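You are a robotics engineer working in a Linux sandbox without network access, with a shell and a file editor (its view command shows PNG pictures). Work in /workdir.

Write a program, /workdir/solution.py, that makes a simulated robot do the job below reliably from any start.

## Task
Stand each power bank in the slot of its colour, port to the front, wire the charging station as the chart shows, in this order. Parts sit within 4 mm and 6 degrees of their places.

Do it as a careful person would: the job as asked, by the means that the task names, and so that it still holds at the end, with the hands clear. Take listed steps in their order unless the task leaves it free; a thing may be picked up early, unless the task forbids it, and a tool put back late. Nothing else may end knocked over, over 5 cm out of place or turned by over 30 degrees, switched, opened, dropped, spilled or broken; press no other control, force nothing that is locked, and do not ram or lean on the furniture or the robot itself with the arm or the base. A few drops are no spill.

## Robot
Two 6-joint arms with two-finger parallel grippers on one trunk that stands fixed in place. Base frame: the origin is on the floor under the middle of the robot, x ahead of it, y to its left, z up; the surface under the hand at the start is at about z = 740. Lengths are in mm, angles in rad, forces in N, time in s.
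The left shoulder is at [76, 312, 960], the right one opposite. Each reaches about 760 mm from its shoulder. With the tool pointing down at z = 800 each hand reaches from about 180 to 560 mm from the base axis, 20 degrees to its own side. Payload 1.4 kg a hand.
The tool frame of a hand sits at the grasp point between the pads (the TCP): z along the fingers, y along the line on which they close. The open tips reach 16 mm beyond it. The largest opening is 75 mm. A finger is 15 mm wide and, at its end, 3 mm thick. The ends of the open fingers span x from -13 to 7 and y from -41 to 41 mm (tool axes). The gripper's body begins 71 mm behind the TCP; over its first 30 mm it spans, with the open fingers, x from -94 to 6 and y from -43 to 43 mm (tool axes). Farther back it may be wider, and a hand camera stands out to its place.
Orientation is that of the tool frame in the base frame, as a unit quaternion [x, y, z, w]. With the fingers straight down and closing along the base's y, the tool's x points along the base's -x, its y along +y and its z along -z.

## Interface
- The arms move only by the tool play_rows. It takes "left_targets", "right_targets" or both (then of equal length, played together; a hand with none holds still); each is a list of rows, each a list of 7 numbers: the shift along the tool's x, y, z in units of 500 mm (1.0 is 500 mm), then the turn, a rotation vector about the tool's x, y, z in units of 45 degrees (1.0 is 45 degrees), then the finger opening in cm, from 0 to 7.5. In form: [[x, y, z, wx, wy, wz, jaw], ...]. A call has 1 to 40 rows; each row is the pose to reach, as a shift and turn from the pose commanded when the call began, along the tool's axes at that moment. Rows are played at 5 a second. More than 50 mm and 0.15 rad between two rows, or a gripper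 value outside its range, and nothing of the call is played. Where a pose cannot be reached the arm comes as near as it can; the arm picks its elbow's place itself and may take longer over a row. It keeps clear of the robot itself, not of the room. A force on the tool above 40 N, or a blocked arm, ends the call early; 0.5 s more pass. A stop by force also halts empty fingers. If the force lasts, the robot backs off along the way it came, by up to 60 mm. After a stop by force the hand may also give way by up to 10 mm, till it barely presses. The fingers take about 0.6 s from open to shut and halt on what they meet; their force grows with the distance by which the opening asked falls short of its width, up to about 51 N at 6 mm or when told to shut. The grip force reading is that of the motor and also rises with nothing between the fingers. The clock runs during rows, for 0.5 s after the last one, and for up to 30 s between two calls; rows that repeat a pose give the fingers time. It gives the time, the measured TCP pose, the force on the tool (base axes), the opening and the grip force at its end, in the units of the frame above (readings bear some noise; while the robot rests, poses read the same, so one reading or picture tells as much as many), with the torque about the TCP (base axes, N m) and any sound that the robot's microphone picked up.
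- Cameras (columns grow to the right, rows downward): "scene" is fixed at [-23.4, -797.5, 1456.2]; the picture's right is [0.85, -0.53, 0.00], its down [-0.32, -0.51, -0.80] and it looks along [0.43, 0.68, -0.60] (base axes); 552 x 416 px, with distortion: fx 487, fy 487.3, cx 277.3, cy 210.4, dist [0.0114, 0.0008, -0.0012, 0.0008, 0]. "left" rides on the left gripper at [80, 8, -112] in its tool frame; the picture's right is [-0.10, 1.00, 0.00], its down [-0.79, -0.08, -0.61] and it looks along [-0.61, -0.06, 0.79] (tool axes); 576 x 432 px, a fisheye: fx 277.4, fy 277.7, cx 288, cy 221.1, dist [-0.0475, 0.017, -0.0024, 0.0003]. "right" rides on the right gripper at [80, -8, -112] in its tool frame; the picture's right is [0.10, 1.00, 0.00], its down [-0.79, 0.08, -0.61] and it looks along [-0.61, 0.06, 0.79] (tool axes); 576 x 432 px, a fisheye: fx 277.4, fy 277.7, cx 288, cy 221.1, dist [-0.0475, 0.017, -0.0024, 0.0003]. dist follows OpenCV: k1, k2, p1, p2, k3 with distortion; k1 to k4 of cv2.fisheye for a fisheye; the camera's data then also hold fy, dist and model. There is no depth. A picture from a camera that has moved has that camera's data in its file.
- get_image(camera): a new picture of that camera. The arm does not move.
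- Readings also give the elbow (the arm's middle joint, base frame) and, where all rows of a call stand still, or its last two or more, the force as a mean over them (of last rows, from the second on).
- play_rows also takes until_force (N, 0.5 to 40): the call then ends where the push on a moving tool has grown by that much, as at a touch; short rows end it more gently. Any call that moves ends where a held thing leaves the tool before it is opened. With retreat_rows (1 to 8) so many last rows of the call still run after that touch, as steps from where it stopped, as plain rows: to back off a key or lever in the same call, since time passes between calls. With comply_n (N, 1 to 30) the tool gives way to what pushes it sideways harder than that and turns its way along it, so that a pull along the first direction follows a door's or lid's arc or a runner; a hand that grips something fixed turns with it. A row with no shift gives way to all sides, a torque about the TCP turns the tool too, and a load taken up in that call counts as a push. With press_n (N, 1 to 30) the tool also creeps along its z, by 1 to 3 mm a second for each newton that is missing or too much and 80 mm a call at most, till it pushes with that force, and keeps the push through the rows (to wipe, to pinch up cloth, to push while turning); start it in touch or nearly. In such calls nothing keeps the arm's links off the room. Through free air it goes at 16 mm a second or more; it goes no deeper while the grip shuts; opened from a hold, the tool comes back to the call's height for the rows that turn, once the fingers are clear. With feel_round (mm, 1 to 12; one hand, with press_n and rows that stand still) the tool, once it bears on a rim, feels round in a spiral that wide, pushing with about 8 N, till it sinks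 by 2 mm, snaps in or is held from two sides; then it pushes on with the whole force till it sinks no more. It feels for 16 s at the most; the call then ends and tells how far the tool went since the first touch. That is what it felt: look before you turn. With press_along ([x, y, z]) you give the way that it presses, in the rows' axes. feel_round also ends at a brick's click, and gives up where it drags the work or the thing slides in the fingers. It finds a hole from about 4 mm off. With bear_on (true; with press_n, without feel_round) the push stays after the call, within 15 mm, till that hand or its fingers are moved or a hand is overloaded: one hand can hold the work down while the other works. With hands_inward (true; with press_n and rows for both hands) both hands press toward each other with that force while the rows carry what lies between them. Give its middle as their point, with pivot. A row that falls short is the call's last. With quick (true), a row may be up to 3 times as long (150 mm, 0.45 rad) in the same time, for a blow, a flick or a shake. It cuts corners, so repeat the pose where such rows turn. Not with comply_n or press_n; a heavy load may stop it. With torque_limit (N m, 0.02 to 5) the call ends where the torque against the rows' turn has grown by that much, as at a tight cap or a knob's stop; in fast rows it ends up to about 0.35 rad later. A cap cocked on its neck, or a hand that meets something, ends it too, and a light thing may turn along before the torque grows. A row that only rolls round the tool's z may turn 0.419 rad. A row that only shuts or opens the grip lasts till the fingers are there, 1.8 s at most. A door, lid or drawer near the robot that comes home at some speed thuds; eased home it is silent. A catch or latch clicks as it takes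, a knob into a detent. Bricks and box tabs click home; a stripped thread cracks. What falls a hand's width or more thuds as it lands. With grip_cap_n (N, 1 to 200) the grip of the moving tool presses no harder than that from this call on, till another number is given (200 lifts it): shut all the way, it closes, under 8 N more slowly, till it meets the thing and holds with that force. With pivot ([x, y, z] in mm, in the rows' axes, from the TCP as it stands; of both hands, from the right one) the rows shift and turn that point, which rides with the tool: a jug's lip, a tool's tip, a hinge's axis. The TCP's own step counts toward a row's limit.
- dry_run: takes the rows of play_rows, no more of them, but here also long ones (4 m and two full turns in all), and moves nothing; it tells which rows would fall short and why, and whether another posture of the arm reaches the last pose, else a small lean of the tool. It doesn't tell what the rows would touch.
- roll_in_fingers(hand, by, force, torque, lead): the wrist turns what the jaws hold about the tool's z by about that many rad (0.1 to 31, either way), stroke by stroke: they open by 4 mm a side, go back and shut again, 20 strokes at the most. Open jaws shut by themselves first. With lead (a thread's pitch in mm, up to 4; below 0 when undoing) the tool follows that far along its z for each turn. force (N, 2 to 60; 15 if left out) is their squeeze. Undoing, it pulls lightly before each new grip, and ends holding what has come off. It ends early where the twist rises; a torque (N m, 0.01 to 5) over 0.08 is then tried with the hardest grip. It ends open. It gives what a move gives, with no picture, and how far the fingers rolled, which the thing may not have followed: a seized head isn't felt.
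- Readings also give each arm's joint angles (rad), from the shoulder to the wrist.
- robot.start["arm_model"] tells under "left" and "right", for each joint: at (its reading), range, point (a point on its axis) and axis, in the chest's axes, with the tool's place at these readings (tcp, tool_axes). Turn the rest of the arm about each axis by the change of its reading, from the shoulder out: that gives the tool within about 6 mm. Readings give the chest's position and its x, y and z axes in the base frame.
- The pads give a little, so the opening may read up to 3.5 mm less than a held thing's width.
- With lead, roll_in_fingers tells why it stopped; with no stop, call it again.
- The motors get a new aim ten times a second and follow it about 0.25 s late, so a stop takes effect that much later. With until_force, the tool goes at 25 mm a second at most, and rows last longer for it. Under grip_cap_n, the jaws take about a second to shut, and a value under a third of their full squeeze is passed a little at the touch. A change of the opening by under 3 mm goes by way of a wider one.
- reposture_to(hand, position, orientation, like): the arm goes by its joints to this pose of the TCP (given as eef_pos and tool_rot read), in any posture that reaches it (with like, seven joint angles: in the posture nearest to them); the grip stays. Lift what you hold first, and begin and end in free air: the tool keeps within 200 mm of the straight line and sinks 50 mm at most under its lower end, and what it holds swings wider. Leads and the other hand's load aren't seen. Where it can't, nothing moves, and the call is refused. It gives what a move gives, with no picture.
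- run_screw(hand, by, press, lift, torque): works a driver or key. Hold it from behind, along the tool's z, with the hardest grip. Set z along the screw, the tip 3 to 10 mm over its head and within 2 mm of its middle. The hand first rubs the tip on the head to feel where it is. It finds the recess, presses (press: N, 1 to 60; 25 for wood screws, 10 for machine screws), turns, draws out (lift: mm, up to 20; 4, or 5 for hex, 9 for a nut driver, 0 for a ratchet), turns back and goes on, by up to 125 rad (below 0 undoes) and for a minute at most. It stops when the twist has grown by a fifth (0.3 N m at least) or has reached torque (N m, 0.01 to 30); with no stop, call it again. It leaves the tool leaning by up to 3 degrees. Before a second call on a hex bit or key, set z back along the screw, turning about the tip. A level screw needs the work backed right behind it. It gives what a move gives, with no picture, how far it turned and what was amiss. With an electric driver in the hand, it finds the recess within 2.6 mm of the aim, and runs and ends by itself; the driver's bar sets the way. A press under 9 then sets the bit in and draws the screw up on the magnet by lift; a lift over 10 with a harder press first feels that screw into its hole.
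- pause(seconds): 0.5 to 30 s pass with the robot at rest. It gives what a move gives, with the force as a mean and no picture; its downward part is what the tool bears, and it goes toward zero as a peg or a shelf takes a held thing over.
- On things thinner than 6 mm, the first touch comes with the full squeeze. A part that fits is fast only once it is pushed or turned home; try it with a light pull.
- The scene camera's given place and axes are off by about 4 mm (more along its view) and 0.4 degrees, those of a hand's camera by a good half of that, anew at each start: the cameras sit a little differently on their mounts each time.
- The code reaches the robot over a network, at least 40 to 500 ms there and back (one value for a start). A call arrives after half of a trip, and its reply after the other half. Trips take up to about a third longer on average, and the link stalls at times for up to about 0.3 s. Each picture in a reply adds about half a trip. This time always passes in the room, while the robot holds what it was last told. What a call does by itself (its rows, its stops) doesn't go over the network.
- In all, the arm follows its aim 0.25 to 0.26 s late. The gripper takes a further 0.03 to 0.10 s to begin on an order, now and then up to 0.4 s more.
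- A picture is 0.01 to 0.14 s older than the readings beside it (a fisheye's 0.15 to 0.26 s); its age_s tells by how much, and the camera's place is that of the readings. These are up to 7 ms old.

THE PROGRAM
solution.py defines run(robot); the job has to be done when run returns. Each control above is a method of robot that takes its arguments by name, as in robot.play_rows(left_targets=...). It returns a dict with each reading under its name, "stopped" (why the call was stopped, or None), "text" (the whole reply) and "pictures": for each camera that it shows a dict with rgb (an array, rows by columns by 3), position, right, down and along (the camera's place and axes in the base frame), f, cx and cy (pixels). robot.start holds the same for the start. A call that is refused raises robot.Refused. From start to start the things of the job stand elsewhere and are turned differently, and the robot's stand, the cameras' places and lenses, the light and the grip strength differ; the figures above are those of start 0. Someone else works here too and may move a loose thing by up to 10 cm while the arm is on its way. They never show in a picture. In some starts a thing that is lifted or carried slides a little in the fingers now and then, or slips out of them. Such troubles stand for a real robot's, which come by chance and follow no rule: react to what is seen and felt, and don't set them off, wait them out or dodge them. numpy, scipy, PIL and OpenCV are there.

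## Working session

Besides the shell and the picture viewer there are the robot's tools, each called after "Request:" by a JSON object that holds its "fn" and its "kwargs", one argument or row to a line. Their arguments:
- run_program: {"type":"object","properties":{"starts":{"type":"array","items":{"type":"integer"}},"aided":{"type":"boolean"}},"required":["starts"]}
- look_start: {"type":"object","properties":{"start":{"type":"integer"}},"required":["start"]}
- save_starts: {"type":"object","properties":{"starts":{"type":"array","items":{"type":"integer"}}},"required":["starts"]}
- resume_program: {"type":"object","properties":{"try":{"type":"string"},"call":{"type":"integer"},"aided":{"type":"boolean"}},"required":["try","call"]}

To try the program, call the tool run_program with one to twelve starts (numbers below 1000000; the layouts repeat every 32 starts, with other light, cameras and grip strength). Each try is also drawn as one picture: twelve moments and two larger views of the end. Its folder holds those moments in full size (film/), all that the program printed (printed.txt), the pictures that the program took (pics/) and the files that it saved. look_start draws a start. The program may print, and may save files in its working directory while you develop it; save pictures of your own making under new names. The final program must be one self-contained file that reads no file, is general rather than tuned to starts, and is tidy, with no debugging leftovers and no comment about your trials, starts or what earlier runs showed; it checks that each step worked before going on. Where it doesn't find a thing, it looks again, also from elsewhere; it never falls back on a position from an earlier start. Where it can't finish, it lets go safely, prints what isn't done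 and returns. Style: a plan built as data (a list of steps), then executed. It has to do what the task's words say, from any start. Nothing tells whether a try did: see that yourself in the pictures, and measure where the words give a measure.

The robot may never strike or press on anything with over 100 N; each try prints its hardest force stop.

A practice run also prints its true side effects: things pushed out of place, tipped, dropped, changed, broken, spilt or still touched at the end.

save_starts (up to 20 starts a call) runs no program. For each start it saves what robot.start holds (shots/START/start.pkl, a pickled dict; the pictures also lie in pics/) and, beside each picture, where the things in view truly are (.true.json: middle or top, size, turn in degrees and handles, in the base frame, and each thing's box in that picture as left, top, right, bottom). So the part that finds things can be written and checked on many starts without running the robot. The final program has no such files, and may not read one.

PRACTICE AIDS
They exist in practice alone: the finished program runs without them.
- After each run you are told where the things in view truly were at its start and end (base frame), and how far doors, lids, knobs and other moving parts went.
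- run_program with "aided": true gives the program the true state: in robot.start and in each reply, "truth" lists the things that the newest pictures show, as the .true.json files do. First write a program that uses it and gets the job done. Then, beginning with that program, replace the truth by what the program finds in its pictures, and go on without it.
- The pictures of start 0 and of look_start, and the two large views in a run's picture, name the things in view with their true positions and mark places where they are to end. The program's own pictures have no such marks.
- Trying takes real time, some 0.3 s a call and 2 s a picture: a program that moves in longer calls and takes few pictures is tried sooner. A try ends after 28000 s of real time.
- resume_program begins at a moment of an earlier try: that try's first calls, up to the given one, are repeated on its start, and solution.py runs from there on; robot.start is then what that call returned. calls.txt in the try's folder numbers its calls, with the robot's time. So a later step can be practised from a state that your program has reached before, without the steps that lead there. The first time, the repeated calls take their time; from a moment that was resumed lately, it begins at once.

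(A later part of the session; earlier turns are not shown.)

```bash
cd /workdir; cat src/40_things.py src/50_arm.py
```

```text
# ---------------------------------------------------------------- the things of the job

PORT_HEIGHT = 32.0
HUB_PORTS = {"hub 1": ("red", 76), "hub 2": ("green", 38), "hub 3": ("blue", 0),
             "hub DOCK": ("yellow", -38), "hub IN": ("dark", -76)}
OTHER_PORTS = {"dock": -165, "supply": -262}
SLOTS = {"red": 248, "green": 200, "blue": 152}
SLOT_FLOOR = 6.2
BANK = np.array([100.0, 22.0, 56.0])
BANK_PORT = np.array([-50.0, 0.0, 0.0])
PLUGS = {"large": ((26, 16, 9), (8, 12, 4.5)),          # housing and tip: length, width, height
         "small": ((26, 13, 9), (6, 8.3, 2.6)),
         "round": ((26, 11, 11), (9, 5.5, 5.5))}
CABLE = 300.0


def station_shape():
    """The origin is on the table under the hub's middle port; x points into the hub."""
    shape = Shape(6).box((0, 85), (-100, 100), (0, 65), "pale", 5, 0.3)
    for ink, y in HUB_PORTS.values():
        mouth = (6.8, 6.8) if ink == "dark" else (14, 6.2)
        shape.mark((0, y, 51.5), 30, 13.3, ink, pitch=3)
        shape.mark((0, y, PORT_HEIGHT), *mouth, "dark", ink == "dark", pitch=2)
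    y = OTHER_PORTS["dock"]
    shape.box((0, 85), (y - 45, y + 45), (0, 65), "pale", 5, 0.3)
    shape.mark((0, y, 51.5), 30, 13.2, "yellow", pitch=3)
    shape.mark((0, y, PORT_HEIGHT), 10.3, 4.2, "dark", pitch=2)
    shape.box((25, 62), (y - 38, y + 38), (65, 82), "pale", weight=0)
    y = OTHER_PORTS["supply"]
    shape.box((0, 105), (y - 30, y + 30), (0, 65), "dark", 5, 0.5, 5)
    shape.box((105, 168), (y - 16, y + 18), (0, 12), "dark", weight=0)
    shape.box((-11.2, 106), (125.5, 274.5), (0, SLOT_FLOOR), "dark", 0, 0.3)
    shape.box((101.3, 106), (125.5, 274.5), (0, 34), "dark", weight=0)
    for ink, y in SLOTS.items():
        for side in (-1, 1):
            shape.box((-0.8, 101.3), (y + side * 12.6, y + side * 15.9), (SLOT_FLOOR, 28.8), ink, 0, 0.4)
        shape.box((-7, -0.8), (y - 15.9, y + 15.9), (SLOT_FLOOR, 15), ink, 0, 0.7, 3)
    return shape


def bank_shape(ink):
    """The origin is the bank's middle; the port looks along -x."""
    return Shape(4).box(*np.outer(BANK, [-0.5, 0.5]), ink, 3)


def slotted_bank_shape(ink):
    """The part of a bank that shows above the walls of a slot."""
    shape = bank_shape(ink)
    shape.samples = shape.samples[shape.samples[:, 2] > 10]
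    return shape


def plug_shape(kind, ink):
    """The origin is the housing's middle; the tip points along x."""
    housing, tip = PLUGS[kind]
    half = housing[0] / 2
    shape = Shape(2).box(*np.outer(housing, [-0.5, 0.5]), ink, 2)
    shape.box((half - 1.5, half + tip[0]), *np.outer(tip[1:], [-0.5, 0.5]), "pale",
              2.6 if kind == "round" else 0.4, 0.3)
    shape.box((-half - 10, -half + 3), (-3, 3), (-3, 3), ink, 2.7, 0.4)
    return shape.box((-half - 25, -half - 8), (-2, 2), (-2, 2), ink, weight=0)


STATION = station_shape()
CHART_LEAN = pose(axes=ry(28 * DEG))
CHART_BOARD = np.array([[(-2, -210, 0), (6, 210, 318)]], float)
CHART_FOOT = np.array([[(0, -210, 0), (175, 210, 3)]], float)
CHART_LINES = {"red": (171, 56, 107), "green": (139, 31, 85), "blue": (107, 5, 63),     # a drawn lead's two
               "yellow": (-20, -106, 109), "dark": (-46, -172, 72)}                     # ends, and its lowest point
GAPS = np.array([[(0, -292, 0), (105, 290, 12)]], float)
WALL = np.array([[(-600, 630, -100), (900, 900, 900)]], float)
TABLE_TOP = np.array([[-225.0, -610], [470, 610]])


@dataclass(eq=False)
class Thing:
    """A bank or a plug, and where it was last seen."""
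    kind: str
    ink: str
    pose: np.ndarray = None
    range: float = np.inf       # from how far it was seen
    placed: bool = False

    def __post_init__(self):
        self.is_bank = self.kind == "bank"
        self.size = BANK if self.is_bank else np.array(PLUGS[self.kind][0], float)
        self.shape = bank_shape(self.ink) if self.is_bank else plug_shape(self.kind, self.ink)

    def __str__(self):
        colour = "black" if self.ink == "dark" else self.ink
        return f"{colour} bank" if self.is_bank else f"{colour} {self.kind} plug"


# ---------------------------------------------------------------- the hand's own shape

FINGER = np.array([(16, -5.3, 2.7), (1.9, -17.9, 5.2), (-11, -26.2, 7.5), (-36, -42, 17.9),
                   (-50, -51, 25), (-64, -60, 28)])      # sections: z, front edge's x, thickness
FINGER_BACK = 6.0
FINGERTIP = np.array([0.0, 0.0, 16.0])
EYE = np.array([80.0, 0.0, -112.0])
WIDE_OPEN = 75.0


def finger_shape(opening):
    """The outline that the two fingers show to the hand's camera."""
    shape = Shape(3).box((0, 1), (0, 1), (-201, -200), "dark", weight=0)
    for side in (-1, 1):
        y = side * (opening + 1) / 2
        corner = [(FINGER_BACK, y, FINGER[0, 0])]
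        inner = corner + [(x, y, z) for z, x, _ in FINGER[:3]]
        outer = corner + [(FINGER_BACK, y + side * thick, z) for z, _, thick in FINGER[:4]]
        shape.rim(inner, (0, -side, 0), (-1, 0, 1), "dark").rim(outer, (1, 0, 0), (0, side, 1), "dark")
    return shape


def hand_parts(opening):
    """The corners of convex pieces that together make up what the camera sees of the hand."""
    parts = [grid([FINGER_BACK, -94], np.linspace(-66, 66, 7), [-64, -90]),
             grid([-10, -80], [-36, 0, 36], [-90, -170])]
    for side in (-1, 1):
        for sections in zip(FINGER, FINGER[1:]):
            parts.append(np.array([(x, side * ((opening + 1) / 2 + t), z) for z, front, thick in sections
                                   for x in (FINGER_BACK, front) for t in (0, thick)]))
    return parts


def hand_balls(opening):
    """Balls (x, y, z, radius) that fill the hand, for keeping it clear of things."""
    balls = [np.c_[grid(np.linspace(-86, -2, 5), np.linspace(-58, 58, 6), [-72, -95]), np.full(60, 9)],
             [(-44, 0, z, 38) for z in (-120, -160, -200, -240)],
             [(x, 0, EYE[2] - 8, 14) for x in (10, 35, 58)], [(*(EYE + [4, 0, -6]), 27)]]
    for z in (16, 11, 6, 0, -8, -16, -26, -38, -50, -62):
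        front, thick = (np.interp(-z, -FINGER[:, 0], FINGER[:, i]) for i in (1, 2))
        xs = np.linspace(front, FINGER_BACK, 3 + int(-front / 15))
        ys = np.outer([-1, 1], (opening + 1) / 2 + np.array([0, thick])).ravel()
        balls.append(grid(xs, ys, [z], [0]))
    return np.concatenate(balls)


# ---------------------------------------------------------------- the arms

SHOULDERS = {"left": np.array([60.0, 300, 960]), "right": np.array([60.0, -300, 960])}
UPPER_ARM, FOREARM, WRIST, HAND = 264.0, np.array([245.0, 0, 60]), 74.0, np.array([44, 0, 166.3])
FOREARM_LENGTH, FOREARM_BEND = np.linalg.norm(FOREARM), np.arctan2(FOREARM[2], FOREARM[0])
LOWEST = np.array([-100, -70, 24, -83, -83, -113]) * DEG
HIGHEST = np.array([100, 100, 165, 83, 83, 113]) * DEG
STIFFNESS = np.array([80, 80, 80, 10, 10, 10]) * 1000.0             # N mm a radian
FRICTION = np.array([0.5, 1.45, 1.3, 1.35, 1.2, 0.8]) * DEG         # how far a joint trails its aim
WIND_UP = np.array([1.0, 1.5, 1.5, 2.0, 2.0, 2.0]) * DEG            # travel that surely breaks it loose
FLEX = np.array([0.3, 0.07, 0.04, 0.04, 0.12, 0.08])                # a link trails its motor by this part
SAG = np.array([0, 0.06, 0.17, 0, 0, 0]) * DEG / 1000               # a link sags this much for a N mm
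LEVERS = np.array([450, 450, 380, 260, 180, 50])                    # from each joint to the fingertips


def chain(hand, q):
    """For six joint angles: a point on each axis, the axes, and the tool's pose."""
    turn = rz(q[0])
    shoulder = SHOULDERS[hand] + 20 * turn[:, 0]
    elbow = shoulder + turn @ ry(q[1]) @ (UPPER_ARM * UP)
    wrist = elbow + turn @ ry(q[1] + q[2] - np.pi / 2) @ FOREARM
    pitched = turn @ ry(q[1] + q[2] + q[3] - np.pi)
    swung = pitched @ rx(q[4])
    swivel = wrist - WRIST * pitched[:, 2]
    axes = swung @ rz(q[5]) @ FINGERS_DOWN
    return (np.array([SHOULDERS[hand], shoulder, elbow, wrist, swivel, swivel]),
            np.array([UP, turn[:, 1], turn[:, 1], turn[:, 1], pitched[:, 0], swung[:, 2]]),
            pose(swivel + axes @ HAND, axes))


def bend(out, up):
    """Shoulder and elbow angles that put the wrist so far out and up, or None."""
    cosine = (out ** 2 + up ** 2 - UPPER_ARM ** 2 - FOREARM_LENGTH ** 2) / (2 * UPPER_ARM * FOREARM_LENGTH)
    if abs(cosine) > 1:
        return None
    elbow = np.arccos(cosine)
    inner = np.arctan2(FOREARM_LENGTH * np.sin(elbow), UPPER_ARM + FOREARM_LENGTH * cosine)
    return np.arctan2(out, up) - inner, elbow + FOREARM_BEND


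def joints_of(hand, T):
    """The six joint angles for a pose of the tool, or None."""
    swivel = T[:3, 3] - T[:3, :3] @ HAND - SHOULDERS[hand]
    turn = np.arctan2(swivel[1], swivel[0])
    M = rz(-turn) @ T[:3, :3] @ FINGERS_DOWN
    pitch = np.arctan2(M[0, 2], M[2, 2])
    angles = bend(np.hypot(*swivel[:2]) - 20 + WRIST * np.sin(pitch), swivel[2] + WRIST * np.cos(pitch))
    if angles is None:
        return None
    return np.array([turn, *angles, pitch + np.pi - sum(angles),
                     np.arcsin(np.clip(-M[1, 2], -1, 1)), np.arctan2(M[1, 0], M[1, 1])])


def twists(hand, q):
    """How the tool moves for a small turn of each joint: one step in the base frame to a column."""
    points, axes, _ = chain(hand, q)
    return np.c_[np.cross(points, axes), axes].T


def sag(hand, q):
    """How far the links bend under their weight."""
    points, axes, tool = chain(hand, q)
    weights = np.array([14, 10, 4.4, 9.8])
    middles = np.r_[(points[1:4] + points[2:5]) / 2, [apply(tool, [-40, 0, -110])]]
    torques = np.zeros(6)
    for j in (1, 2):
        torques[j] = weights[j - 1:] @ np.cross(UP, middles[j - 1:] - points[j]) @ axes[j]
    return SAG * torques


class Trouble(Exception):
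    """A step went wrong; it may be tried again."""


class Bearings:
    """A Kalman filter for where the station stands and how far each arm's readings are off.

    Its state: the station's x, y, z and heading; then, for each arm, six joint offsets and a step
    from the reckoned tool frame to the real one.
    """
    FIRST = {"left": 4, "right": 16}

    def __init__(self):
        arm = np.r_[np.full(6, 2.0 * DEG), np.full(3, 1.0), np.full(3, 0.6 * DEG)]
        self.state = np.r_[np.zeros(2), TABLE, np.zeros(25)]
        self.covariance = np.diag(np.r_[30, 30, 1.0, 5 * DEG, arm, arm] ** 2)

    @property
    def station(self):
        return pose(self.state[:3], rz(self.state[3]))

    def joint_offsets(self, hand):
        return self.state[self.FIRST[hand]:][:6]

    def hand_offset(self, hand):
        return nudge(self.state[self.FIRST[hand]:][6:12])

    def loosen(self, hand, travel):
        """The offsets change a little as the joints travel."""
        joints = self.FIRST[hand] + np.arange(6)
        self.covariance[joints, joints] += (0.04 * DEG) ** 2 + (0.15 * DEG) ** 2 * min(travel, 1.5)

    def slope(self, arm):
        """How the station, as this arm's camera sees it, moves with the state."""
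        H, first = np.zeros((6, len(self.state))), self.FIRST[arm.hand]
        back = adjoint(inv(self.station))
        H[:3, :3], H[5, 3] = self.station[:3, :3].T, 1
        H[:, first:first + 6] = -back @ twists(arm.hand, arm.bent(arm.joints))
        H[:, first + 6:first + 12] = -back @ adjoint(arm.tool)
        return H

    def doubt(self, arm):
        H = self.slope(arm)
        return H @ self.covariance @ H.T

    def correct(self, arm, fit):
        """Takes in a fit of the station to a picture of this arm's camera."""
        noise = np.linalg.inv(0.5 * fit.information + np.linalg.inv(spread(40, 10))) + spread(0.1, 0.03)
        before = self.state.copy()
        for _ in range(3):
            H = self.slope(arm)
            miss = offset(inv(arm.camera) @ self.station, fit.pose) + H @ (self.state - before)
            gain = self.covariance @ H.T @ np.linalg.inv(H @ self.covariance @ H.T + noise)
            self.state = before + gain @ miss
        self.covariance = self.covariance - gain @ H @ self.covariance
        self.covariance = (self.covariance + self.covariance.T) / 2


class Arm:
    """Drives one arm by its joints, with their friction and their offsets made up for."""

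    def __init__(self, robot, hand, bearings):
        self.robot, self.hand, self.bearings = robot, hand, bearings
        self.reply = robot.start
        self.aim = self.motors
        self.jaw = min(self.opening, WIDE_OPEN)
        self.trail = np.array([-FRICTION, FRICTION])    # aim less angle, going down and going up
        self.mount = None                               # the camera in the tool's frame
        self.held = None                                # the thing in the fingers
        self.hold = None                                # and its pose in the tool's frame

    # ---- what the readings tell

    @property
    def read_pose(self):
        axes = Rotation.from_quat(self.reply[self.hand + "_tool_rot"]).as_matrix()
        return pose(self.reply[self.hand + "_eef_pos"], axes)

    @property
    def opening(self):
        return self.reply[self.hand + "_opening"]

    @property
    def motors(self):
        """The joint readings, refined by that of the tool's place, which has more digits."""
        read, side = self.reply[self.hand + "_joint angles"], 1 if self.hand == "right" else -1
        q = np.array([side * read[0], read[1], read[3], read[4], side * (np.pi / 2 - read[5]), -side * read[6]])
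        points, axes, tool = chain(self.hand, q)
        J = np.cross(axes, tool[:3, 3] - points).T
        miss = self.reply[self.hand + "_eef_pos"] - tool[:3, 3]
        return q + J.T @ np.linalg.solve(J @ J.T + 100.0 ** 2 * np.eye(3), miss)

    @property
    def joints(self):
        motors = self.motors
        return motors - FLEX * (self.aim - motors)

    def bent(self, q):
        return q + self.bearings.joint_offsets(self.hand) + sag(self.hand, q)

    def tool_at(self, q):
        return chain(self.hand, self.bent(q))[2] @ self.bearings.hand_offset(self.hand)

    @property
    def tool(self):
        return self.tool_at(self.joints)

    @property
    def camera(self):
        return self.tool @ self.mount

    def joints_for(self, T, spare=0.0):
        """The joint angles that bring the real tool to T, or None if it is out of reach."""
        q = joints_of(self.hand, T @ inv(self.bearings.hand_offset(self.hand)))
        if q is None:
            return None
        q = q - self.bearings.joint_offsets(self.hand)
        if (q < LOWEST + spare).any() or (q > HIGHEST - spare).any():
            return None
        return q - sag(self.hand, q)

    # ---- motion

    def take_aim(self, q):
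        """Sets the commanded pose afresh, to that of these joint angles."""
        T, side = chain(self.hand, q)[2], 1 if self.hand == "right" else -1
        like = [side * q[0], q[1], 0, q[2], q[3], np.pi / 2 - side * q[4], -side * q[5]]
        try:
            self.reply = self.robot.reposture_to(
                hand=self.hand, position=T[:3, 3].tolist(), like=[float(a) for a in like],
                orientation=Rotation.from_matrix(T[:3, :3]).as_quat().tolist())
            self.aim = np.array(q)
        except self.robot.Refused:
            self.aim = self.motors

    def play(self, aims, rest=0, jaw=None):
        """Commands these joint angles, one set to a row, and then rests for so many rows."""
        self.jaw = self.jaw if jaw is None else min(jaw, WIDE_OPEN)
        steps, before = [], self.aim
        for aim in aims:
            step = offset(chain(self.hand, before)[2], chain(self.hand, aim)[2])
            count = int(max(np.linalg.norm(step[:3]) / 42, np.linalg.norm(step[3:]) / 0.13)) + 1
            steps.extend(np.linspace(before, aim, count + 1)[1:])
            before = aim
        steps += [before] * rest
        start = self.joints
        for first in range(0, len(steps), 40):
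            origin, batch = chain(self.hand, self.aim)[2], steps[first:first + 40]
            rows = [(offset(origin, chain(self.hand, q)[2]) / np.repeat([500, np.pi / 4], 3)).tolist()
                    + [float(self.jaw) / 10] for q in batch]
            self.reply = self.robot.play_rows(**{self.hand + "_targets": rows})
            self.aim = batch[-1]
            if self.reply["stopped"] or "short by" in self.reply["text"]:
                reason = self.reply["stopped"] or "a pose was out of reach"
                self.take_aim(self.motors)
                raise Trouble(f"the {self.hand} arm was stopped: {reason}")
        self.bearings.loosen(self.hand, np.abs(self.joints - start).max())

    def aims_along(self, path, before=None):
        """Aims that take the joints through these angles: each joint is led by as much as it trails."""
        before = self.joints if before is None else before
        lead, aims = self.aim - self.joints, []
        for q in path:
            step = q - before
            lead = np.where(np.abs(step) * LEVERS > 0.1, np.where(step > 0, self.trail[1], self.trail[0]), lead)
            aims.append(q + lead)
            before = q
        return aims

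    def follow(self, path, rest=2, jaw=None, free=True):
        """Takes the joints through these angles. In free air it learns how far they trail."""
        steps = np.diff([self.joints, *path], axis=0)
        self.play(self.aims_along(path), rest, jaw)
        for j, moves in enumerate(steps[-5:].T if free and rest else ()):
            row, trail = int(moves[-1] > 0), self.aim[j] - self.joints[j]
            steady = (moves * moves[-1] > 0).all() and abs(moves.sum()) > WIND_UP[j]
            if steady and abs(trail - self.trail[row, j]) < 0.8 * DEG:
                self.trail[row, j] += 0.25 * (trail - self.trail[row, j])

    def reach(self, T):
        q = self.joints_for(T)
        if q is None:
            raise Trouble(f"out of the {self.hand} arm's reach")
        return q

    def slide(self, goal, step=10.0, **options):
        """Takes the tool to a pose along a straight line."""
        start = self.tool
        whole = offset(start, goal)
        count = int(max(np.linalg.norm(whole[:3]), 250 * np.linalg.norm(whole[3:])) / step) + 1
        self.follow([self.reach(start @ nudge(whole * (i + 1) / count)) for i in range(count)], **options)

    def stroke(self, goal, way, run_up, beyond):
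        """Backs off, then passes through `goal` along `way` in one stroke, with all joints sliding."""
        there = self.reach(goal)
        travel = there - self.reach(shifted(goal, -run_up * way))
        extra = np.sign(travel) * np.maximum(WIND_UP - np.abs(travel), 0)
        start, back = there - travel - extra, []
        left = run_up - (goal[:3, 3] - self.tool[:3, 3]) @ way
        if left > 8:
            back = [self.reach(shifted(self.tool, -part * left * way)) for part in (0.3, 0.6)]
        lead = np.where(travel > 0, self.trail[1], self.trail[0])
        parts = np.linspace(0, 1 + beyond / run_up, int((run_up + beyond) / 4) + 2)[1:]
        self.play(self.aims_along(back + [start, start]) +
                  [there + lead - (1 - part) * travel - max(0, 1 - part / 0.6) * extra for part in parts], 2)

    def pressing(self, force, point):
        """The aim that makes a blocked point of the hand press with this force."""
        points, axes, _ = chain(self.hand, self.bent(self.joints))
        return self.joints + np.cross(axes, point - points) @ force / STIFFNESS

    def shove(self, force, point):
        """A short push with this force, after which the arm goes slack. Tells if something snapped."""
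        push = self.pressing(force, point)
        self.play([push, push, self.joints], 2)
        return "snap" in str(self.reply.get("heard"))

    def grip(self, jaw, rest=0):
        self.play([self.aim], rest, jaw)
```

```bash
cd /workdir; cat src/60_sight.py src/70_ways.py
```

```text
# ---------------------------------------------------------------- finding things in a picture

PLAIN_PORT = 0.22
TABLE_COLOUR = np.array([200.0, 190, 150])
LEAST_INK = {"red": 0.15, "green": 0.08, "blue": 0.1, "yellow": 0.17}


def corners(box):
    """Points on the edges of a box."""
    return grid(*np.linspace(box[0], box[1], 3).T)


class View:
    """A picture, where its camera stood, and the colours in it, judged against the table's."""

    def __init__(self, picture, camera):
        self.picture, self.camera = picture, camera
        self.station = None                 # the station's pose, if it shows
        spots = self.pixels(grid(np.arange(260, 700, 15), np.arange(-560, 600, 15), [TABLE]))
        spots = spots[picture.shows(spots)]
        samples = picture.nearest(picture.rgb, spots) if len(spots) > 20 else TABLE_COLOUR[None]
        warmth = (samples[:, 0] - samples[:, 2]) / (samples.sum(1) + 30)
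        usual = (warmth > np.percentile(warmth, 30)) | (len(samples) == 1)
        table = np.median(samples[usual], 0)
        inks = ink_maps(cv2.GaussianBlur(picture.rgb, (0, 0), 0.7) * (TABLE_COLOUR / np.maximum(table, 10)))
        light = ink_maps(TABLE_COLOUR)[4] - inks[..., 4]
        self.masks = {ink: inks[..., INKS.index(ink)] > least for ink, least in LEAST_INK.items()}
        self.tints = {ink: inks[..., INKS.index(ink)] > 0.2 * least for ink, least in LEAST_INK.items()}
        coloured = np.any(list(self.masks.values()), 0)
        self.masks["dark"] = (light < -0.2) & ~coloured
        self.masks["pale"] = (inks[..., 5] > -0.03) & (light > -0.1) & ~coloured
        self.masks["bare"] = (np.abs(inks[..., 5] + 0.088) < 0.045) & (light > -0.2) & ~coloured

    def pixels(self, points):
        return self.picture.project(apply(inv(self.camera), points))

    def on_level(self, pixels, height):
        """Where the rays through these pixels meet the level so high above the table."""
        rays = self.picture.rays(pixels) @ self.camera[:3, :3].T
        lengths = (TABLE + height - self.camera[2, 3]) / np.minimum(rays[:, 2], -1e-3)
        return self.camera[:3, 3] + rays * lengths[:, None]

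    def outline_of(self, T, boxes, margin):
        """A mask of these boxes, grown by `margin` mm, in the frame T."""
        mask = np.zeros(self.picture.clear.shape, np.uint8)
        for box in boxes:
            points = apply(inv(self.camera) @ T, corners(box + [[-margin], [margin]]))
            points = points[points[:, 2] > 1]
            if len(points) > 2:
                hull = cv2.convexHull(np.round(self.picture.project(points)).astype(np.int32))
                cv2.fillConvexPoly(mask, hull, 1)
        return mask > 0

    def rate(self, layer, probes, weights, places, unknown):
        """For each place (x, y, heading) on the table, the weighted sum of a layer at the probes."""
        cos, sin = np.cos(places[:, 2:]), np.sin(places[:, 2:])
        x, y, z = probes.T
        pixels = self.pixels(np.stack([places[:, :1] + cos * x - sin * y, places[:, 1:2] + sin * x + cos * y,
                                       0 * cos + z + TABLE], -1))
        return np.where(self.picture.shows(pixels), self.picture.nearest(layer, pixels), unknown) @ weights

    def fit(self, shape, T, covariance, reaches=(6, 4, 2, 2)):
        """Fits a shape that lies near the pose T; the fit's pose is in the base frame."""
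        fit = fit_shape(self.picture, shape, inv(self.camera) @ T, covariance, reaches)
        fit.pose = self.camera @ fit.pose
        return fit


def soft(mask, blur):
    return cv2.GaussianBlur(mask.astype(np.float32), (0, 0), blur)


def place_pose(place, height=0.0):
    return pose((place[0], place[1], TABLE + height), rz(place[2]))


def spot_station(view):
    """The likeliest pose of the station, by the colours of its parts."""
    probes = {ink: grid([10, 50, 90], [y - 14, y + 14], [25]) for ink, y in SLOTS.items()}
    layers = {ink: soft(ndimage.binary_dilation(view.masks[ink], iterations=3), 2) for ink in SLOTS}
    probes.update(pale=grid([10, 75], [-200, -130, -90, -30, 30, 90], [65]),
                  dark=grid([10, 50, 95], [-282, -242], [65]),
                  bare=grid([-25], [-260, -165, -60, 0, 60, 150, 250], [0]))
    layers.update({ink: soft(view.masks[ink], 2) for ink in ("pale", "dark", "bare")})
    best = np.array([500.0, 20, 0])
    for steps in (grid(np.arange(-130, 131, 10), np.arange(-260, 261, 10), np.arange(-16, 17, 4) * DEG),
                  grid(np.arange(-10, 11, 2), np.arange(-10, 11, 2), np.arange(-4, 4.1, 1) * DEG)):
        places = best + steps
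        scores = sum(view.rate(layers[ink], points, np.ones(len(points)), places, 0.4)
                     for ink, points in probes.items())
        best = places[scores.argmax()]
    return place_pose(best)


def spot_chart(views, station):
    """The likeliest pose of the chart's foot, by the leads that are drawn on it."""
    turn = np.linspace(0, np.pi, 11)
    probes = {ink: apply(CHART_LEAN, np.c_[0 * turn, (a + b + (a - b) * np.cos(turn)) / 2,
                                           163 - (160 - low) * np.abs(np.sin(turn)) ** 0.75])
              for ink, (a, b, low) in CHART_LINES.items()}
    layers = []
    for view in views:
        view = copy.copy(view)
        view.picture = view.picture.without(view.outline_of(station, np.r_[STATION.boxes, GAPS], 2))
        for ink, points in probes.items():
            mask = view.masks[ink] & (view.picture.clear > 0)
            thin = mask & ~ndimage.binary_opening(mask, np.ones((7, 7)))
            layers.append((view, points, ndimage.distance_transform_edt(~thin)))
    best = np.r_[apply(station, (220, 0, 0))[:2], heading(station)]
    for step, count, width in ((16, 8, 8), (5, 4, 4), (1.5, 3, 2)):
        span = np.arange(-count, count + 1) * step
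        places = best + grid(span, span, span * 0.2 * DEG)
        scores = sum(view.rate(np.exp(-distance / width), points, np.ones(len(points)), places, 0.3)
                     for view, points, distance in layers)
        best = places[scores.argmax()]
    return place_pose(best)


def thick_spots(view, mask, height, least, most, spacing):
    """Places above the table where the mask is between `least` and `most` mm in radius."""
    depth = cv2.distanceTransform((mask & (view.picture.clear > 0)).astype(np.uint8), cv2.DIST_L2, 5)
    depth = cv2.GaussianBlur(depth, (0, 0), 1.0)
    rows, columns = np.nonzero((depth == cv2.dilate(depth, np.ones((5, 5), np.uint8))) & (depth > 1.3))
    if not len(rows):
        return []
    points = view.on_level(np.c_[columns, rows], height)
    radii = depth[rows, columns] * np.linalg.norm(points - view.camera[:3, 3], axis=1) / view.picture.focal[0]
    spots = []
    for i in np.argsort(-radii):
        if least < radii[i] < most and all(np.linalg.norm(points[i] - p) > spacing for p in spots):
            spots.append(points[i])
    return spots


def spot_bank(view, bank, hidden):
    """The best fit of this bank anywhere on the table in the view, or None."""
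    mask = view.masks[bank.ink] & ~hidden
    tint = view.tints[bank.ink] & ndimage.binary_dilation(mask, iterations=25) & ~hidden
    layer = 0.4 * soft(mask, 1.0) + 0.6 * soft(tint, 1.0) + 0.5 * hidden
    coarse = grid(np.arange(-36, 37, 9), np.arange(-36, 37, 9), np.arange(0, 180, 7.5) * DEG)
    fine = grid(np.arange(-8, 9, 2), np.arange(-8, 9, 2), np.arange(-8, 9, 2) * DEG)
    fits = []
    for roll in (0, np.pi / 2):
        size = np.abs(rx(roll) @ BANK)
        inside = grid(np.linspace(-0.46, 0.46, 7), [-0.4, 0.4], [0.07, 0.5, 0.95]) * size
        for spot in thick_spots(view, mask, size[2] / 2, 7, 45, 30)[:3]:
            places = np.r_[spot[:2], 0] + coarse
            places = places[view.rate(layer, inside, np.ones(len(inside)), places, 0.5).argmax()] + fine
            scores = view.rate(layer, inside, np.ones(len(inside)), places, 0.5)
            T = place_pose(places[scores > scores.max() - 0.3].mean(0), size[2] / 2) @ pose(axes=rx(roll))
            doubt = spread(np.abs(rx(roll) @ [10, 10, 2]), np.abs(rx(roll) @ [1, 1, 10]))
            fits.append(view.fit(bank.shape, T, doubt, (10, 7, 4, 2, 2)))
    fits = [fit for fit in fits if fit.share > 0.55 and fit.found > 25]
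    return max(fits, key=lambda fit: fit.found * fit.share, default=None)


def spot_slotted(view, bank, guesses):
    """The best fit of a bank that is in a slot, near one of these poses, or None."""
    shape, top = slotted_bank_shape(bank.ink), grid(np.linspace(-44, 44, 9), [-6, 0, 6], [BANK[2] / 2])
    fits = []
    for T in guesses:
        fit = view.fit(shape, T, spread((3, 2, 3), (1, 3, 1)))
        pixels = view.pixels(apply(fit.pose, top))
        tinted = view.picture.nearest(view.tints[bank.ink], pixels[view.picture.shows(pixels)])
        if fit.share > 0.55 and fit.found > 15 and len(tinted) > 9 and tinted.mean() > 0.9:
            fits.append(fit)
    return max(fits, key=lambda fit: fit.share, default=None)


def spot_port(view, ink, T):
    """Looks for the port on the end of a bank that faces along the -x of T.

    Returns how plainly it shows (0 to 1) and its place across and up that end; None if that isn't in view.
    """
    eye = apply(inv(T), view.camera[:3, 3]) - BANK_PORT
    ys, zs = np.arange(-8.5, 8.6, 0.5), np.arange(-13, 17.1, 0.5)
    pixels = view.pixels(apply(T, BANK_PORT + grid([0], ys, zs))).reshape(len(ys), len(zs), 2)
    if np.linalg.norm(eye) > min(330, -eye[0] / 0.4) or not view.picture.shows(pixels).all():
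        return None
    strength = ink_maps(view.picture.colours(pixels))[..., INKS.index(ink)]
    usual = np.median(strength, axis=1, keepdims=True)
    if np.median(usual) < LEAST_INK[ink]:
        return None
    lack = np.clip((usual - strength) / np.median(usual), -0.2, 1).astype(np.float32)
    patch = cv2.blur(lack, (7, 19), borderType=cv2.BORDER_CONSTANT)
    plain = patch - np.maximum(np.roll(patch, 10, 1), np.roll(patch, -10, 1)).clip(0)
    i, j = np.unravel_index(plain.argmax(), plain.shape)
    weights = np.clip(lack - 0.2, 0, 0.5) * (np.abs(zs - zs[j]) < 4.5) + 1e-9
    return plain[i, j], weights.sum(1) @ ys / weights.sum(), weights.sum(0) @ zs / weights.sum()


PLUG_PROBES = np.r_[np.c_[grid([-10, -5, 0, 5, 10], [-3, 0, 3], [5]), np.ones(15)],
                    np.c_[grid([-16, -20, -25, -30], [0], [4]), np.full(4, 2.0)],
                    np.c_[grid([19, 22, 25], [0], [4]), np.full(3, -2.0)],
                    np.c_[grid([-8, 8], [-14, 14], [4]), np.full(4, -1.0)],
                    np.c_[grid([-22], [-9, 9], [4]), np.full(2, -1.5)]]


def spot_plugs(view, ink, hidden):
    """All plugs of this ink that lie in the view, as (kind, fit), the best first."""
    mask = view.masks[ink] & ~hidden
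    layer = soft(mask, 0.8)
    around = grid(np.arange(-8, 9, 2), np.arange(-8, 9, 2), np.arange(0, 360, 8) * DEG)
    kinds = ["round"] if ink == "dark" else ["large", "small"]
    found = []
    for spot in thick_spots(view, mask, 5, 3.6, 13, 14)[:8]:
        places = around + np.r_[spot[:2], 0]
        scores = view.rate(layer, PLUG_PROBES[:, :3], PLUG_PROBES[:, 3], places, 0.3)
        if scores.max() < 13:
            continue
        T = place_pose(places[scores.argmax()], 5)
        rolls = [0] if ink == "dark" else [0, np.pi / 2]
        fits = [(kind, view.fit(plug_shape(kind, ink), T @ pose(axes=rx(roll)),
                                spread((4, 3, 3), (3, 6, 6)), (5, 3, 2, 2)))
                for kind in kinds for roll in rolls]
        kind, fit = max(fits, key=lambda pair: pair[1].share - 0.1 * abs(pair[1].pose[2, 1]))
        if fit.share > 0.55 and fit.found > 15:
            found.append((kind, fit))
    found.sort(key=lambda pair: -pair[1].share)
    return [(kind, fit) for i, (kind, fit) in enumerate(found)
            if all(np.linalg.norm(fit.pose[:3, 3] - other.pose[:3, 3]) > 10 for _, other in found[:i])]


# ---------------------------------------------------------------- keeping clear, and ways to grip

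ROBOT_BODY = np.array([[(-200, -430, 500), (163, 430, 915)], [(-60, 230, 900), (125, 370, 1080)],
                       [(-60, -370, 900), (125, -230, 1080)]], float)
HALF_TURN = pose(axes=rz(np.pi))


class Room:
    """Boxes that the hand keeps clear of: a list of (pose, boxes in that frame)."""

    def __init__(self, groups):
        self.groups = [(inv(T), boxes.mean(1), (boxes[:, 1] - boxes[:, 0]) / 2) for T, boxes in groups]

    def clearance(self, T, balls):
        points, least = apply(T, balls[:, :3]), np.inf
        for into, middles, halves in self.groups:
            beyond = np.abs(apply(into, points)[:, None] - middles) - halves
            distance = np.linalg.norm(np.maximum(beyond, 0), axis=2) + np.minimum(beyond.max(2), 0)
            least = min(least, (distance.min(1) - balls[:, 3]).min())
        return least


def over_table(T, balls):
    return (apply(T, balls[:, :3])[:, 2] - balls[:, 3]).min() - TABLE


def thing_balls(thing, T=np.eye(4)):
    """Points on a thing, in the frame that its pose T is given in."""
    points = np.concatenate([grid(*[np.linspace(a, b, 2 + int((b - a) / 15)) for a, b in box.T])
                             for box in thing.shape.boxes[:2]])
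    return np.c_[apply(T, points), np.zeros(len(points))]


def raised(arm, q, height):
    """A posture with the fingers so much higher, leant outward and drawn in as far as that needs."""
    T, out = lifted(arm.tool_at(q), height), rz(q[0])
    for lean, inward in sorted(grid(np.arange(0, 61, 10), np.arange(-40, 201, 20)),
                               key=lambda pair: pair[0] + abs(pair[1])):
        found = arm.joints_for(pose(T[:3, 3] - inward * out[:, 0], out @ ry(-lean * DEG) @ out.T @ T[:3, :3]))
        if found is not None:
            return found
    return q


def swing(postures):
    """Joint angles from one posture to the next, gentle at the end."""
    path = []
    for a, b in zip(postures, postures[1:]):
        count = int(max(np.linalg.norm((b - a) * LEVERS) / 40, np.abs(b - a).max() / 0.12)) + 1
        path.extend(np.linspace(a, b, count + 1)[1:])
    before = path[-2] if len(path) > 1 else postures[0]
    return path[:-1] + [before + (path[-1] - before) * part for part in (0.6, 0.9, 1.0)]


def viewpoint(target, yaw, lean, distance):
    """A pose of the tool from which its camera has a free view of the target."""
    axes = tool_axes(yaw, lean)
    return pose(target - axes @ (EYE + distance * np.array([-0.3, 0, 0.954])), axes)


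def upright(thing, T=None):
    """A frame on the thing with x along it and z as near to up as may be, and its size in that frame."""
    turns = [(thing.pose if T is None else T) @ pose(axes=rx(k * np.pi / 2)) for k in range(4)]
    k = int(np.argmax([one[2, 2] for one in turns]))
    return turns[k], thing.size[[0, 2, 1]] if k % 2 else thing.size


def levelled(thing, T, eye):
    """A pose seen from `eye`, moved along the line of sight to rest on the table if it nearly does."""
    frame, size = upright(thing, T)
    above, ray = frame[2, 3] - TABLE - size[2] / 2, frame[:3, 3] - eye
    if frame[2, 2] < np.cos(9 * DEG) or above > 4:
        return T
    return pose(frame[:3, 3] - ray * above / ray[2], rz(heading(frame))) @ inv(frame) @ T


def squared(hold):
    """How a thing lies in the hand once the pads have shut on it, if it lay at `hold` before."""
    k = 1 + np.abs(hold[1, 1:3]).argmax()
    turn = Rotation.align_vectors([[0, np.sign(hold[1, k]), 0]], [hold[:3, k]])[0].as_matrix()
    return pose(hold[:3, 3] * [1, 0, 1], turn @ hold[:3, :3])


@dataclass
class Grip:
    """A way to take a thing: the tool's pose in the thing's upright frame, and the opening beforehand."""
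    tool: np.ndarray
    opening: float
    cost: float


@functools.cache
def plug_grips(*size):
    grips = []
    for back, skew, lean, roll, gap in grid([0, 1], [0, -15, 15, -30, 30], [33, 28, 40, 20, 0, -20, -35, 46],
                                            [0, -8, 8, -15, 15, -22, 22], [14, 8]):
        axes = rx(roll * DEG) @ tool_axes((180 * back + skew) * DEG, lean * DEG)
        opening = gap + size[1] + size[0] * abs(np.sin(skew * DEG)) * 0.7
        low = 6 * abs(np.sin(lean * DEG)) + (size[1] / 2 + 3) * abs(np.sin(roll * DEG))
        tip = np.array([0.0, 0.0, low - size[2] / 2])
        cost = abs(skew) / 8 + (roll / 10) ** 2 + abs(lean - 33) / 20 + (14 - gap) / 4
        grips.append(Grip(pose(tip - axes @ FINGERTIP, axes), opening, cost))
    return sorted(grips, key=lambda grip: grip.cost)


@functools.cache
def bank_grips(*size):
    grips = []
    for back, lean, along, gap, skew, roll in grid([0, 1], [15, 0, 30, -15, 42], [0, -15, 15, -30, 30],
                                                   [24, 16, 10], [0, -15, 15, -30, 30], [0, -10, 10, -20, 20]):
        axes = rx(roll * DEG) @ tool_axes((180 * back + skew) * DEG, lean * DEG)
        tip = np.array([along, 0.0, size[2] / 2 - min(20, size[2] - 4)])
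        opening = size[1] + gap + 0.5 * abs(skew) + 0.3 * abs(roll)
        cost = abs(lean - 15) / 20 + (along / 15) ** 2 + (24 - gap) / 8 + abs(skew) / 3 + abs(roll) / 2
        if opening <= WIDE_OPEN:
            grips.append(Grip(pose(tip - axes @ FINGERTIP, axes), opening, cost))
    return sorted(grips, key=lambda grip: grip.cost)
```

```bash
cd /workdir; cat src/80_job.py src/99_plan.py
```

```text
# ---------------------------------------------------------------- looking and moving about

PARKED = {"left": np.array([25, -12, 95, 72, 0, 0]) * DEG, "right": np.array([-25, -12, 95, 72, 0, 0]) * DEG}
FIRST_VIEWS = [(30, 40, -15, 25, 350), (20, 150, -60, 25, 330), (20, 260, 0, 10, 320)]   # x, y, yaw, lean, range
SEARCH_SPOTS = np.r_[grid([-120], [-480, -300, -120, 60, 240, 420]), grid([50, 230], [-480, 420]),
                     [(230, 250), (150, -330), (150, 0)]]
CELL = 4.0


class Workplace:
    """The two arms, the station, and what is known of the loose things."""

    def __init__(self, robot):
        self.robot, self.bearings = robot, Bearings()
        self.arms = {hand: Arm(robot, hand, self.bearings) for hand in SHOULDERS}
        self.banks = {ink: Thing("bank", ink) for ink in SLOTS}
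        self.leads = {ink: [Thing("large", ink), Thing("small", ink)] for ink in LEAST_INK}
        self.leads["dark"] = [Thing("round", "dark"), Thing("round", "dark")]
        self.cells = np.stack(np.meshgrid(*[np.arange(*span, CELL) for span in TABLE_TOP.T], [0], indexing="ij"),
                              -1)[:, :, 0]
        self.bare = np.zeros(self.cells.shape[:2], bool)        # where the table was last seen empty
        self.last_places = {}                                   # about where things are whose pose is lost
        self.station_known = False
        self.chart = pose((200, 0, 0))                          # in the station's frame
        self.active = None

    @property
    def station(self):
        return self.bearings.station

    def things(self):
        return list(self.banks.values()) + [plug for lead in self.leads.values() for plug in lead]

    def partner(self, plug):
        return next(other for other in self.leads[plug.ink] if other is not plug)

    def slot(self, bank):
        return self.station @ pose((BANK[0] / 2 + 0.7, SLOTS[bank.ink], SLOT_FLOOR + BANK[2] / 2))

    def standing(self, *ignored):
        """The things that stand in the way: banks, and plugs that are in their ports."""
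        held = [arm.held for arm in self.arms.values()]
        return [thing for thing in self.things() if thing.pose is not None and (thing.is_bank or thing.placed)
                and thing not in ignored and thing not in held]

    def obstacles(self, *ignored):
        """What stands on the table, as (pose, boxes in that frame)."""
        chart = self.station @ self.chart
        return [(self.station, STATION.boxes), (chart @ CHART_LEAN, CHART_BOARD), (chart, CHART_FOOT)] \
            + [(thing.pose, thing.shape.boxes[:3]) for thing in self.standing(*ignored)]

    def room(self, *ignored):
        known = self.obstacles(*ignored) + [(self.station, WALL)] if self.station_known else []
        return Room([(np.eye(4), ROBOT_BODY)] + known)

    def is_bare(self, points):
        cells = np.round((apply(inv(self.station), points)[:, :2] - TABLE_TOP[0]) / CELL).astype(int)
        return ((cells >= 0) & (cells < self.bare.shape)).all() and self.bare[cells[:, 0], cells[:, 1]].all()

    # ---- moving

    def balls(self, arm, opening=None):
        opening = max(arm.jaw, arm.opening) if opening is None else opening
        if arm.held is None:
            return hand_balls(opening)
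        return np.r_[hand_balls(arm.opening), thing_balls(arm.held, arm.hold)]

    def use(self, arm):
        """Gets the other arm out of the way."""
        if self.active not in (None, arm):
            self.move(self.active, PARKED[self.active.hand], rest=0)
        self.active = arm

    def move(self, arm, q, jaw=None, rest=3, height=0):
        """Takes the arm through free air to these joint angles, by the lowest clear way above `height`."""
        room, balls, start = self.room(), self.balls(arm, max(arm.jaw, jaw or 0)), arm.joints

        def gap(posture):
            T = arm.tool_at(posture)
            return min(room.clearance(T, balls), over_table(T, balls))

        def tip(posture):
            return apply(arm.tool_at(posture), FINGERTIP)

        ends = [(tip(end), gap(end) - 3) for end in (start, q)]

        def shortfall(posture):
            wanted = min(25, *[least + 0.12 * np.linalg.norm(tip(posture) - place) for place, least in ends])
            return wanted - gap(posture)

        def climb(posture, level):
            rise = TABLE + level - tip(posture)[2]
            return [posture] + [raised(arm, posture, part) for part in np.arange(rise, 5, -90)[::-1]]

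        best, least = None, np.inf
        for level in [height] + [level for level in (70, 100, 140, 190, 260, 330) if level > height]:
            path = swing(climb(start, level) + climb(q, level)[::-1])
            worst = max(shortfall(posture) for posture in path)
            if worst < least:
                best, least = path, worst
            if worst <= 0:
                break
        if least > 18:
            raise Trouble(f"no clear way for the {arm.hand} arm")
        arm.follow(best, rest, jaw)

    def go(self, arm, T, **options):
        q = arm.reach(T)
        self.use(arm)
        self.move(arm, q, **options)

    # ---- looking

    def look(self, arm):
        """Takes a picture, and takes fresh bearings from the station if it shows."""
        picture = Picture(self.robot.get_image(camera=arm.hand)["pictures"][arm.hand])
        if arm.mount is None:
            self.find_fingers(arm, picture)
        for part in hand_parts(arm.opening):
            picture.cover(apply(inv(arm.mount), part), 1)
        view = View(picture, arm.camera)
        if not self.station_known:
            station = spot_station(view)
            self.bearings.state[[0, 1, 3]] = *station[:2, 3], heading(station)
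        if self.sight_station(arm, view):
            view.station = self.station
        view.camera = arm.camera
        points = apply(self.station, self.cells)
        pixels = view.pixels(points)
        seen = picture.shows(pixels) & (np.linalg.norm(points - view.camera[:3, 3], axis=-1) < 450)
        self.bare[seen] = picture.nearest(ndimage.binary_erosion(view.masks["bare"]), pixels[seen])
        return view

    def find_fingers(self, arm, picture):
        """Finds how the camera really sits on the hand."""
        given, shape = inv(picture.camera) @ arm.read_pose, finger_shape(arm.opening)
        fit = fit_shape(picture, shape, best_swing(picture, shape, given, 12), spread(2.5, 0.3),
                        (6, 4, 3, 2, 2), given)
        if fit.share < 0.7:
            raise Trouble(f"the {arm.hand} fingers don't show well")
        arm.mount = inv(fit.pose)

    def sight_station(self, arm, view):
        hidden = np.zeros(view.picture.clear.shape, bool)
        for thing in self.standing():
            hidden |= view.outline_of(thing.pose, thing.shape.boxes, 2)
        if arm.held is not None:
            hidden |= view.outline_of(arm.tool @ arm.hold, arm.held.shape.boxes, 2)
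        picture, before = view.picture.without(hidden), self.station
        expected, doubt = inv(arm.camera) @ before, self.bearings.doubt(arm)
        unsure = np.sqrt(np.trace(doubt[:3, :3])) > 6
        for rough in (True,) if unsure else (False, True):
            seen = best_swing(picture, STATION, expected, 35 if unsure else 15, (-4, -2, 0, 2, 4)) \
                if rough else expected
            fit = fit_shape(picture, STATION, seen, 9 * doubt + spread(2, 0.5),
                            (10, 8, 6, 4, 3, 2, 2) if unsure else (6, 4, 2, 2), expected)
            if fit.share > 0.55 and fit.found > (90 if unsure else 40):
                self.bearings.correct(arm, fit)
                self.station_known = True
                for thing in self.things():
                    if thing.pose is not None:
                        thing.pose = self.station @ inv(before) @ thing.pose
                return True
        return False

    def survey(self):
        """Shows both cameras the station from several sides, and notes the things that they see."""
        views = []
        for arm in self.arms.values():
            arm.take_aim(PARKED[arm.hand])
        for hand, side in (("right", -1), ("left", 1)):
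            for x, y, yaw, lean, distance in FIRST_VIEWS:
                station = self.station if self.station_known else pose((480, 0, TABLE))
                try:
                    self.go(self.arms[hand], viewpoint(apply(station, (x, side * y, 0)), side * yaw * DEG,
                                                       lean * DEG, distance), jaw=WIDE_OPEN)
                    views.append(self.look(self.arms[hand]))
                except Trouble:
                    continue
        views = [view for view in views if view.station is not None]
        if len(views) < 3 or any(arm.mount is None for arm in self.arms.values()):
            raise Trouble("the station wasn't found")
        for view in views:
            view.camera, view.station = self.station @ inv(view.station) @ view.camera, self.station
        self.chart = inv(self.station) @ spot_chart(views, self.station)
        for view in views:
            for things in [[bank] for bank in self.banks.values()] + list(self.leads.values()):
                self.spot(view, things, farthest=480)

    def look_at(self, point, distance=230, turn=0, ignored=(), steep=False):
        """Brings the nearer camera to where it sees this point well, and takes a picture."""
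        room, balls = self.room(), hand_balls(WIDE_OPEN)
        blocking = self.room(*ignored)
        ways = sorted(grid([0, 60, 120], [-5, 10, 25, 40][not steep:], [0, -30, 30, -60, 60]),
                      key=lambda way: way[0] / 3 + way[1] + abs(way[2] - turn))
        for arm in self.nearest_arms(point):
            bearing = np.arctan2(*(point - SHOULDERS[arm.hand])[1::-1]) / 2
            for farther, lean, yaw in ways:
                T = viewpoint(point, bearing + yaw * DEG, lean * DEG, distance + farther)
                ray = np.c_[np.linspace(point, apply(T, EYE), 16)[1:], np.zeros(15)]
                if arm.joints_for(T, 2 * DEG) is not None and over_table(T, balls) > 40 \
                        and room.clearance(T, balls) > 20 and blocking.clearance(np.eye(4), ray) > 3:
                    self.go(arm, T, jaw=WIDE_OPEN)
                    return self.look(arm)
        return None

    def nearest_arms(self, point):
        return sorted(self.arms.values(), key=lambda arm: np.linalg.norm(point - SHOULDERS[arm.hand])
                      - 90 * (arm is self.active))

    def hidden(self, view, wanted):
        """The part of a picture that the station, the chart or other things fill."""
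        hidden = view.outline_of(self.station, GAPS, 2)
        for T, boxes in self.obstacles(*wanted):
            hidden |= view.outline_of(T, boxes, 8 if boxes is CHART_BOARD else 2)
        return hidden

    def spot(self, view, things, farthest=np.inf):
        """Looks for a bank, or for the loose plugs of a lead, in a view. Returns those that it saw.

        With `farthest`, only a sighting that is nearer than that and than the last one counts.
        """
        hidden = self.hidden(view, things)
        if things[0].is_bank:
            bank, fit = things[0], None
            if bank.pose is not None and apart(bank.pose, self.slot(bank)) < 25:
                fit = spot_slotted(view, bank, [bank.pose, self.slot(bank) @ pose((0, 0, 4), ry(5 * DEG))])
            fit = fit or spot_bank(view, bank, hidden)
            sightings = [] if fit is None else [("bank", fit)]
        else:
            sightings = spot_plugs(view, things[0].ink, hidden)
        seen = []
        for kind, fit in sightings:
            distance, place = apart(fit.pose, view.camera), apply(inv(self.station), fit.pose[:3, 3])
            alike = [thing for thing in things if thing.kind == kind and thing not in seen]
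            if not alike or (np.abs(place[:2] - TABLE_TOP.mean(0)) > np.ptp(TABLE_TOP, axis=0) / 2 + 10).any():
                continue
            thing = min(alike, key=lambda one: 25 if one.pose is None else apart(one.pose, fit.pose))
            if distance < farthest and (farthest == np.inf or thing.pose is None or distance < thing.range):
                thing.pose, thing.range = self.facing(view, thing, fit.pose), distance
                seen.append(thing)
        return seen

    def facing(self, view, thing, T):
        """Levels a fitted pose, and turns a bank's round if the port is at its other end."""
        T = levelled(thing, T, view.camera[:3, 3])
        if not thing.is_bank:
            return T
        ahead = self.station if thing.pose is None else thing.pose
        both = sorted([T, T @ HALF_TURN], key=lambda one: -one[:3, 0] @ ahead[:3, 0])
        for one in both:
            port = spot_port(view, thing.ink, one)
            if port is not None:
                return one if port[0] > PLAIN_PORT else one @ HALF_TURN
        return both[0]

    def find(self, things, turn=0):
        """Looks closely at a bank, or at a lead's loose plugs; searches the table if they aren't there."""
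        known = [thing.pose[:3, 3] for thing in things if thing.pose is not None]
        near = [thing.pose[:3, 3] - 90 * self.station[:3, 0] for thing in self.leads[things[0].ink]
                if thing.placed and not things[0].is_bank]
        near = [self.last_places.pop(thing) for thing in things if thing in self.last_places] + near
        origin = (known + near + [self.station[:3, 3]])[0]
        spots = sorted(apply(self.station, np.c_[SEARCH_SPOTS, np.zeros(len(SEARCH_SPOTS))]),
                       key=lambda spot: np.linalg.norm(spot - origin))
        looks = [(place, 230, turn) for place in known[:1]] + [(place, 300, turn) for place in known[:1] + near]
        looks = [(place, distance, yaw + 40 * (i == 1)) for i, (place, distance, yaw) in enumerate(looks)]
        looks += [(spot, 300, yaw) for yaw in (turn, -50) for spot in spots]
        for place, distance, yaw in looks:
            view = self.look_at(place, distance, yaw, things)
            seen = [] if view is None else self.spot(view, things)
            if seen and seen[0].range > 330:
                view = self.look_at(seen[0].pose[:3, 3], 230, turn, things)
                seen = seen if view is None else self.spot(view, things)
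            if seen:
                return seen
        raise Trouble(f"the {things[0]} wasn't found")


# ---------------------------------------------------------------- the job

@dataclass
class Step:
    """Stand a bank in its slot, or, given ports, plug a lead into them (the large plug's port first)."""
    ink: str
    ports: tuple = ()

    def things(self, worker):
        return worker.leads[self.ink] if self.ports else [worker.banks[self.ink]]

    def is_done(self, worker):
        return all(thing.placed for thing in self.things(worker))

    def advance(self, worker):
        if self.ports:
            worker.connect(self.ink, self.ports)
        else:
            worker.stand(self.ink)


PLAN = [Step("blue"), Step("red"), Step("green"),
        Step("dark", ("hub IN", "supply")),
        Step("yellow", ("hub DOCK", "dock")),
        Step("blue", ("hub 3", "blue bank")),
        Step("green", ("hub 2", "green bank")),
        Step("red", ("hub 1", "red bank"))]
TRIES = 3


def carry_out(worker, step):
    failures = 0
    while not step.is_done(worker) and failures < TRIES:
        try:
            step.advance(worker)
        except Trouble as trouble:
            print(f"Trying again: {trouble}.")
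            failures += 1
            worker.recover()


def run(robot):
    worker = Worker(robot)
    worker.survey()
    for step in PLAN:
        carry_out(worker, step)
    for arm in worker.arms.values():
        worker.move(arm, PARKED[arm.hand])
    for thing in worker.things():
        if not thing.placed:
            print(f"Not done: the {thing} is not in its place.")
```

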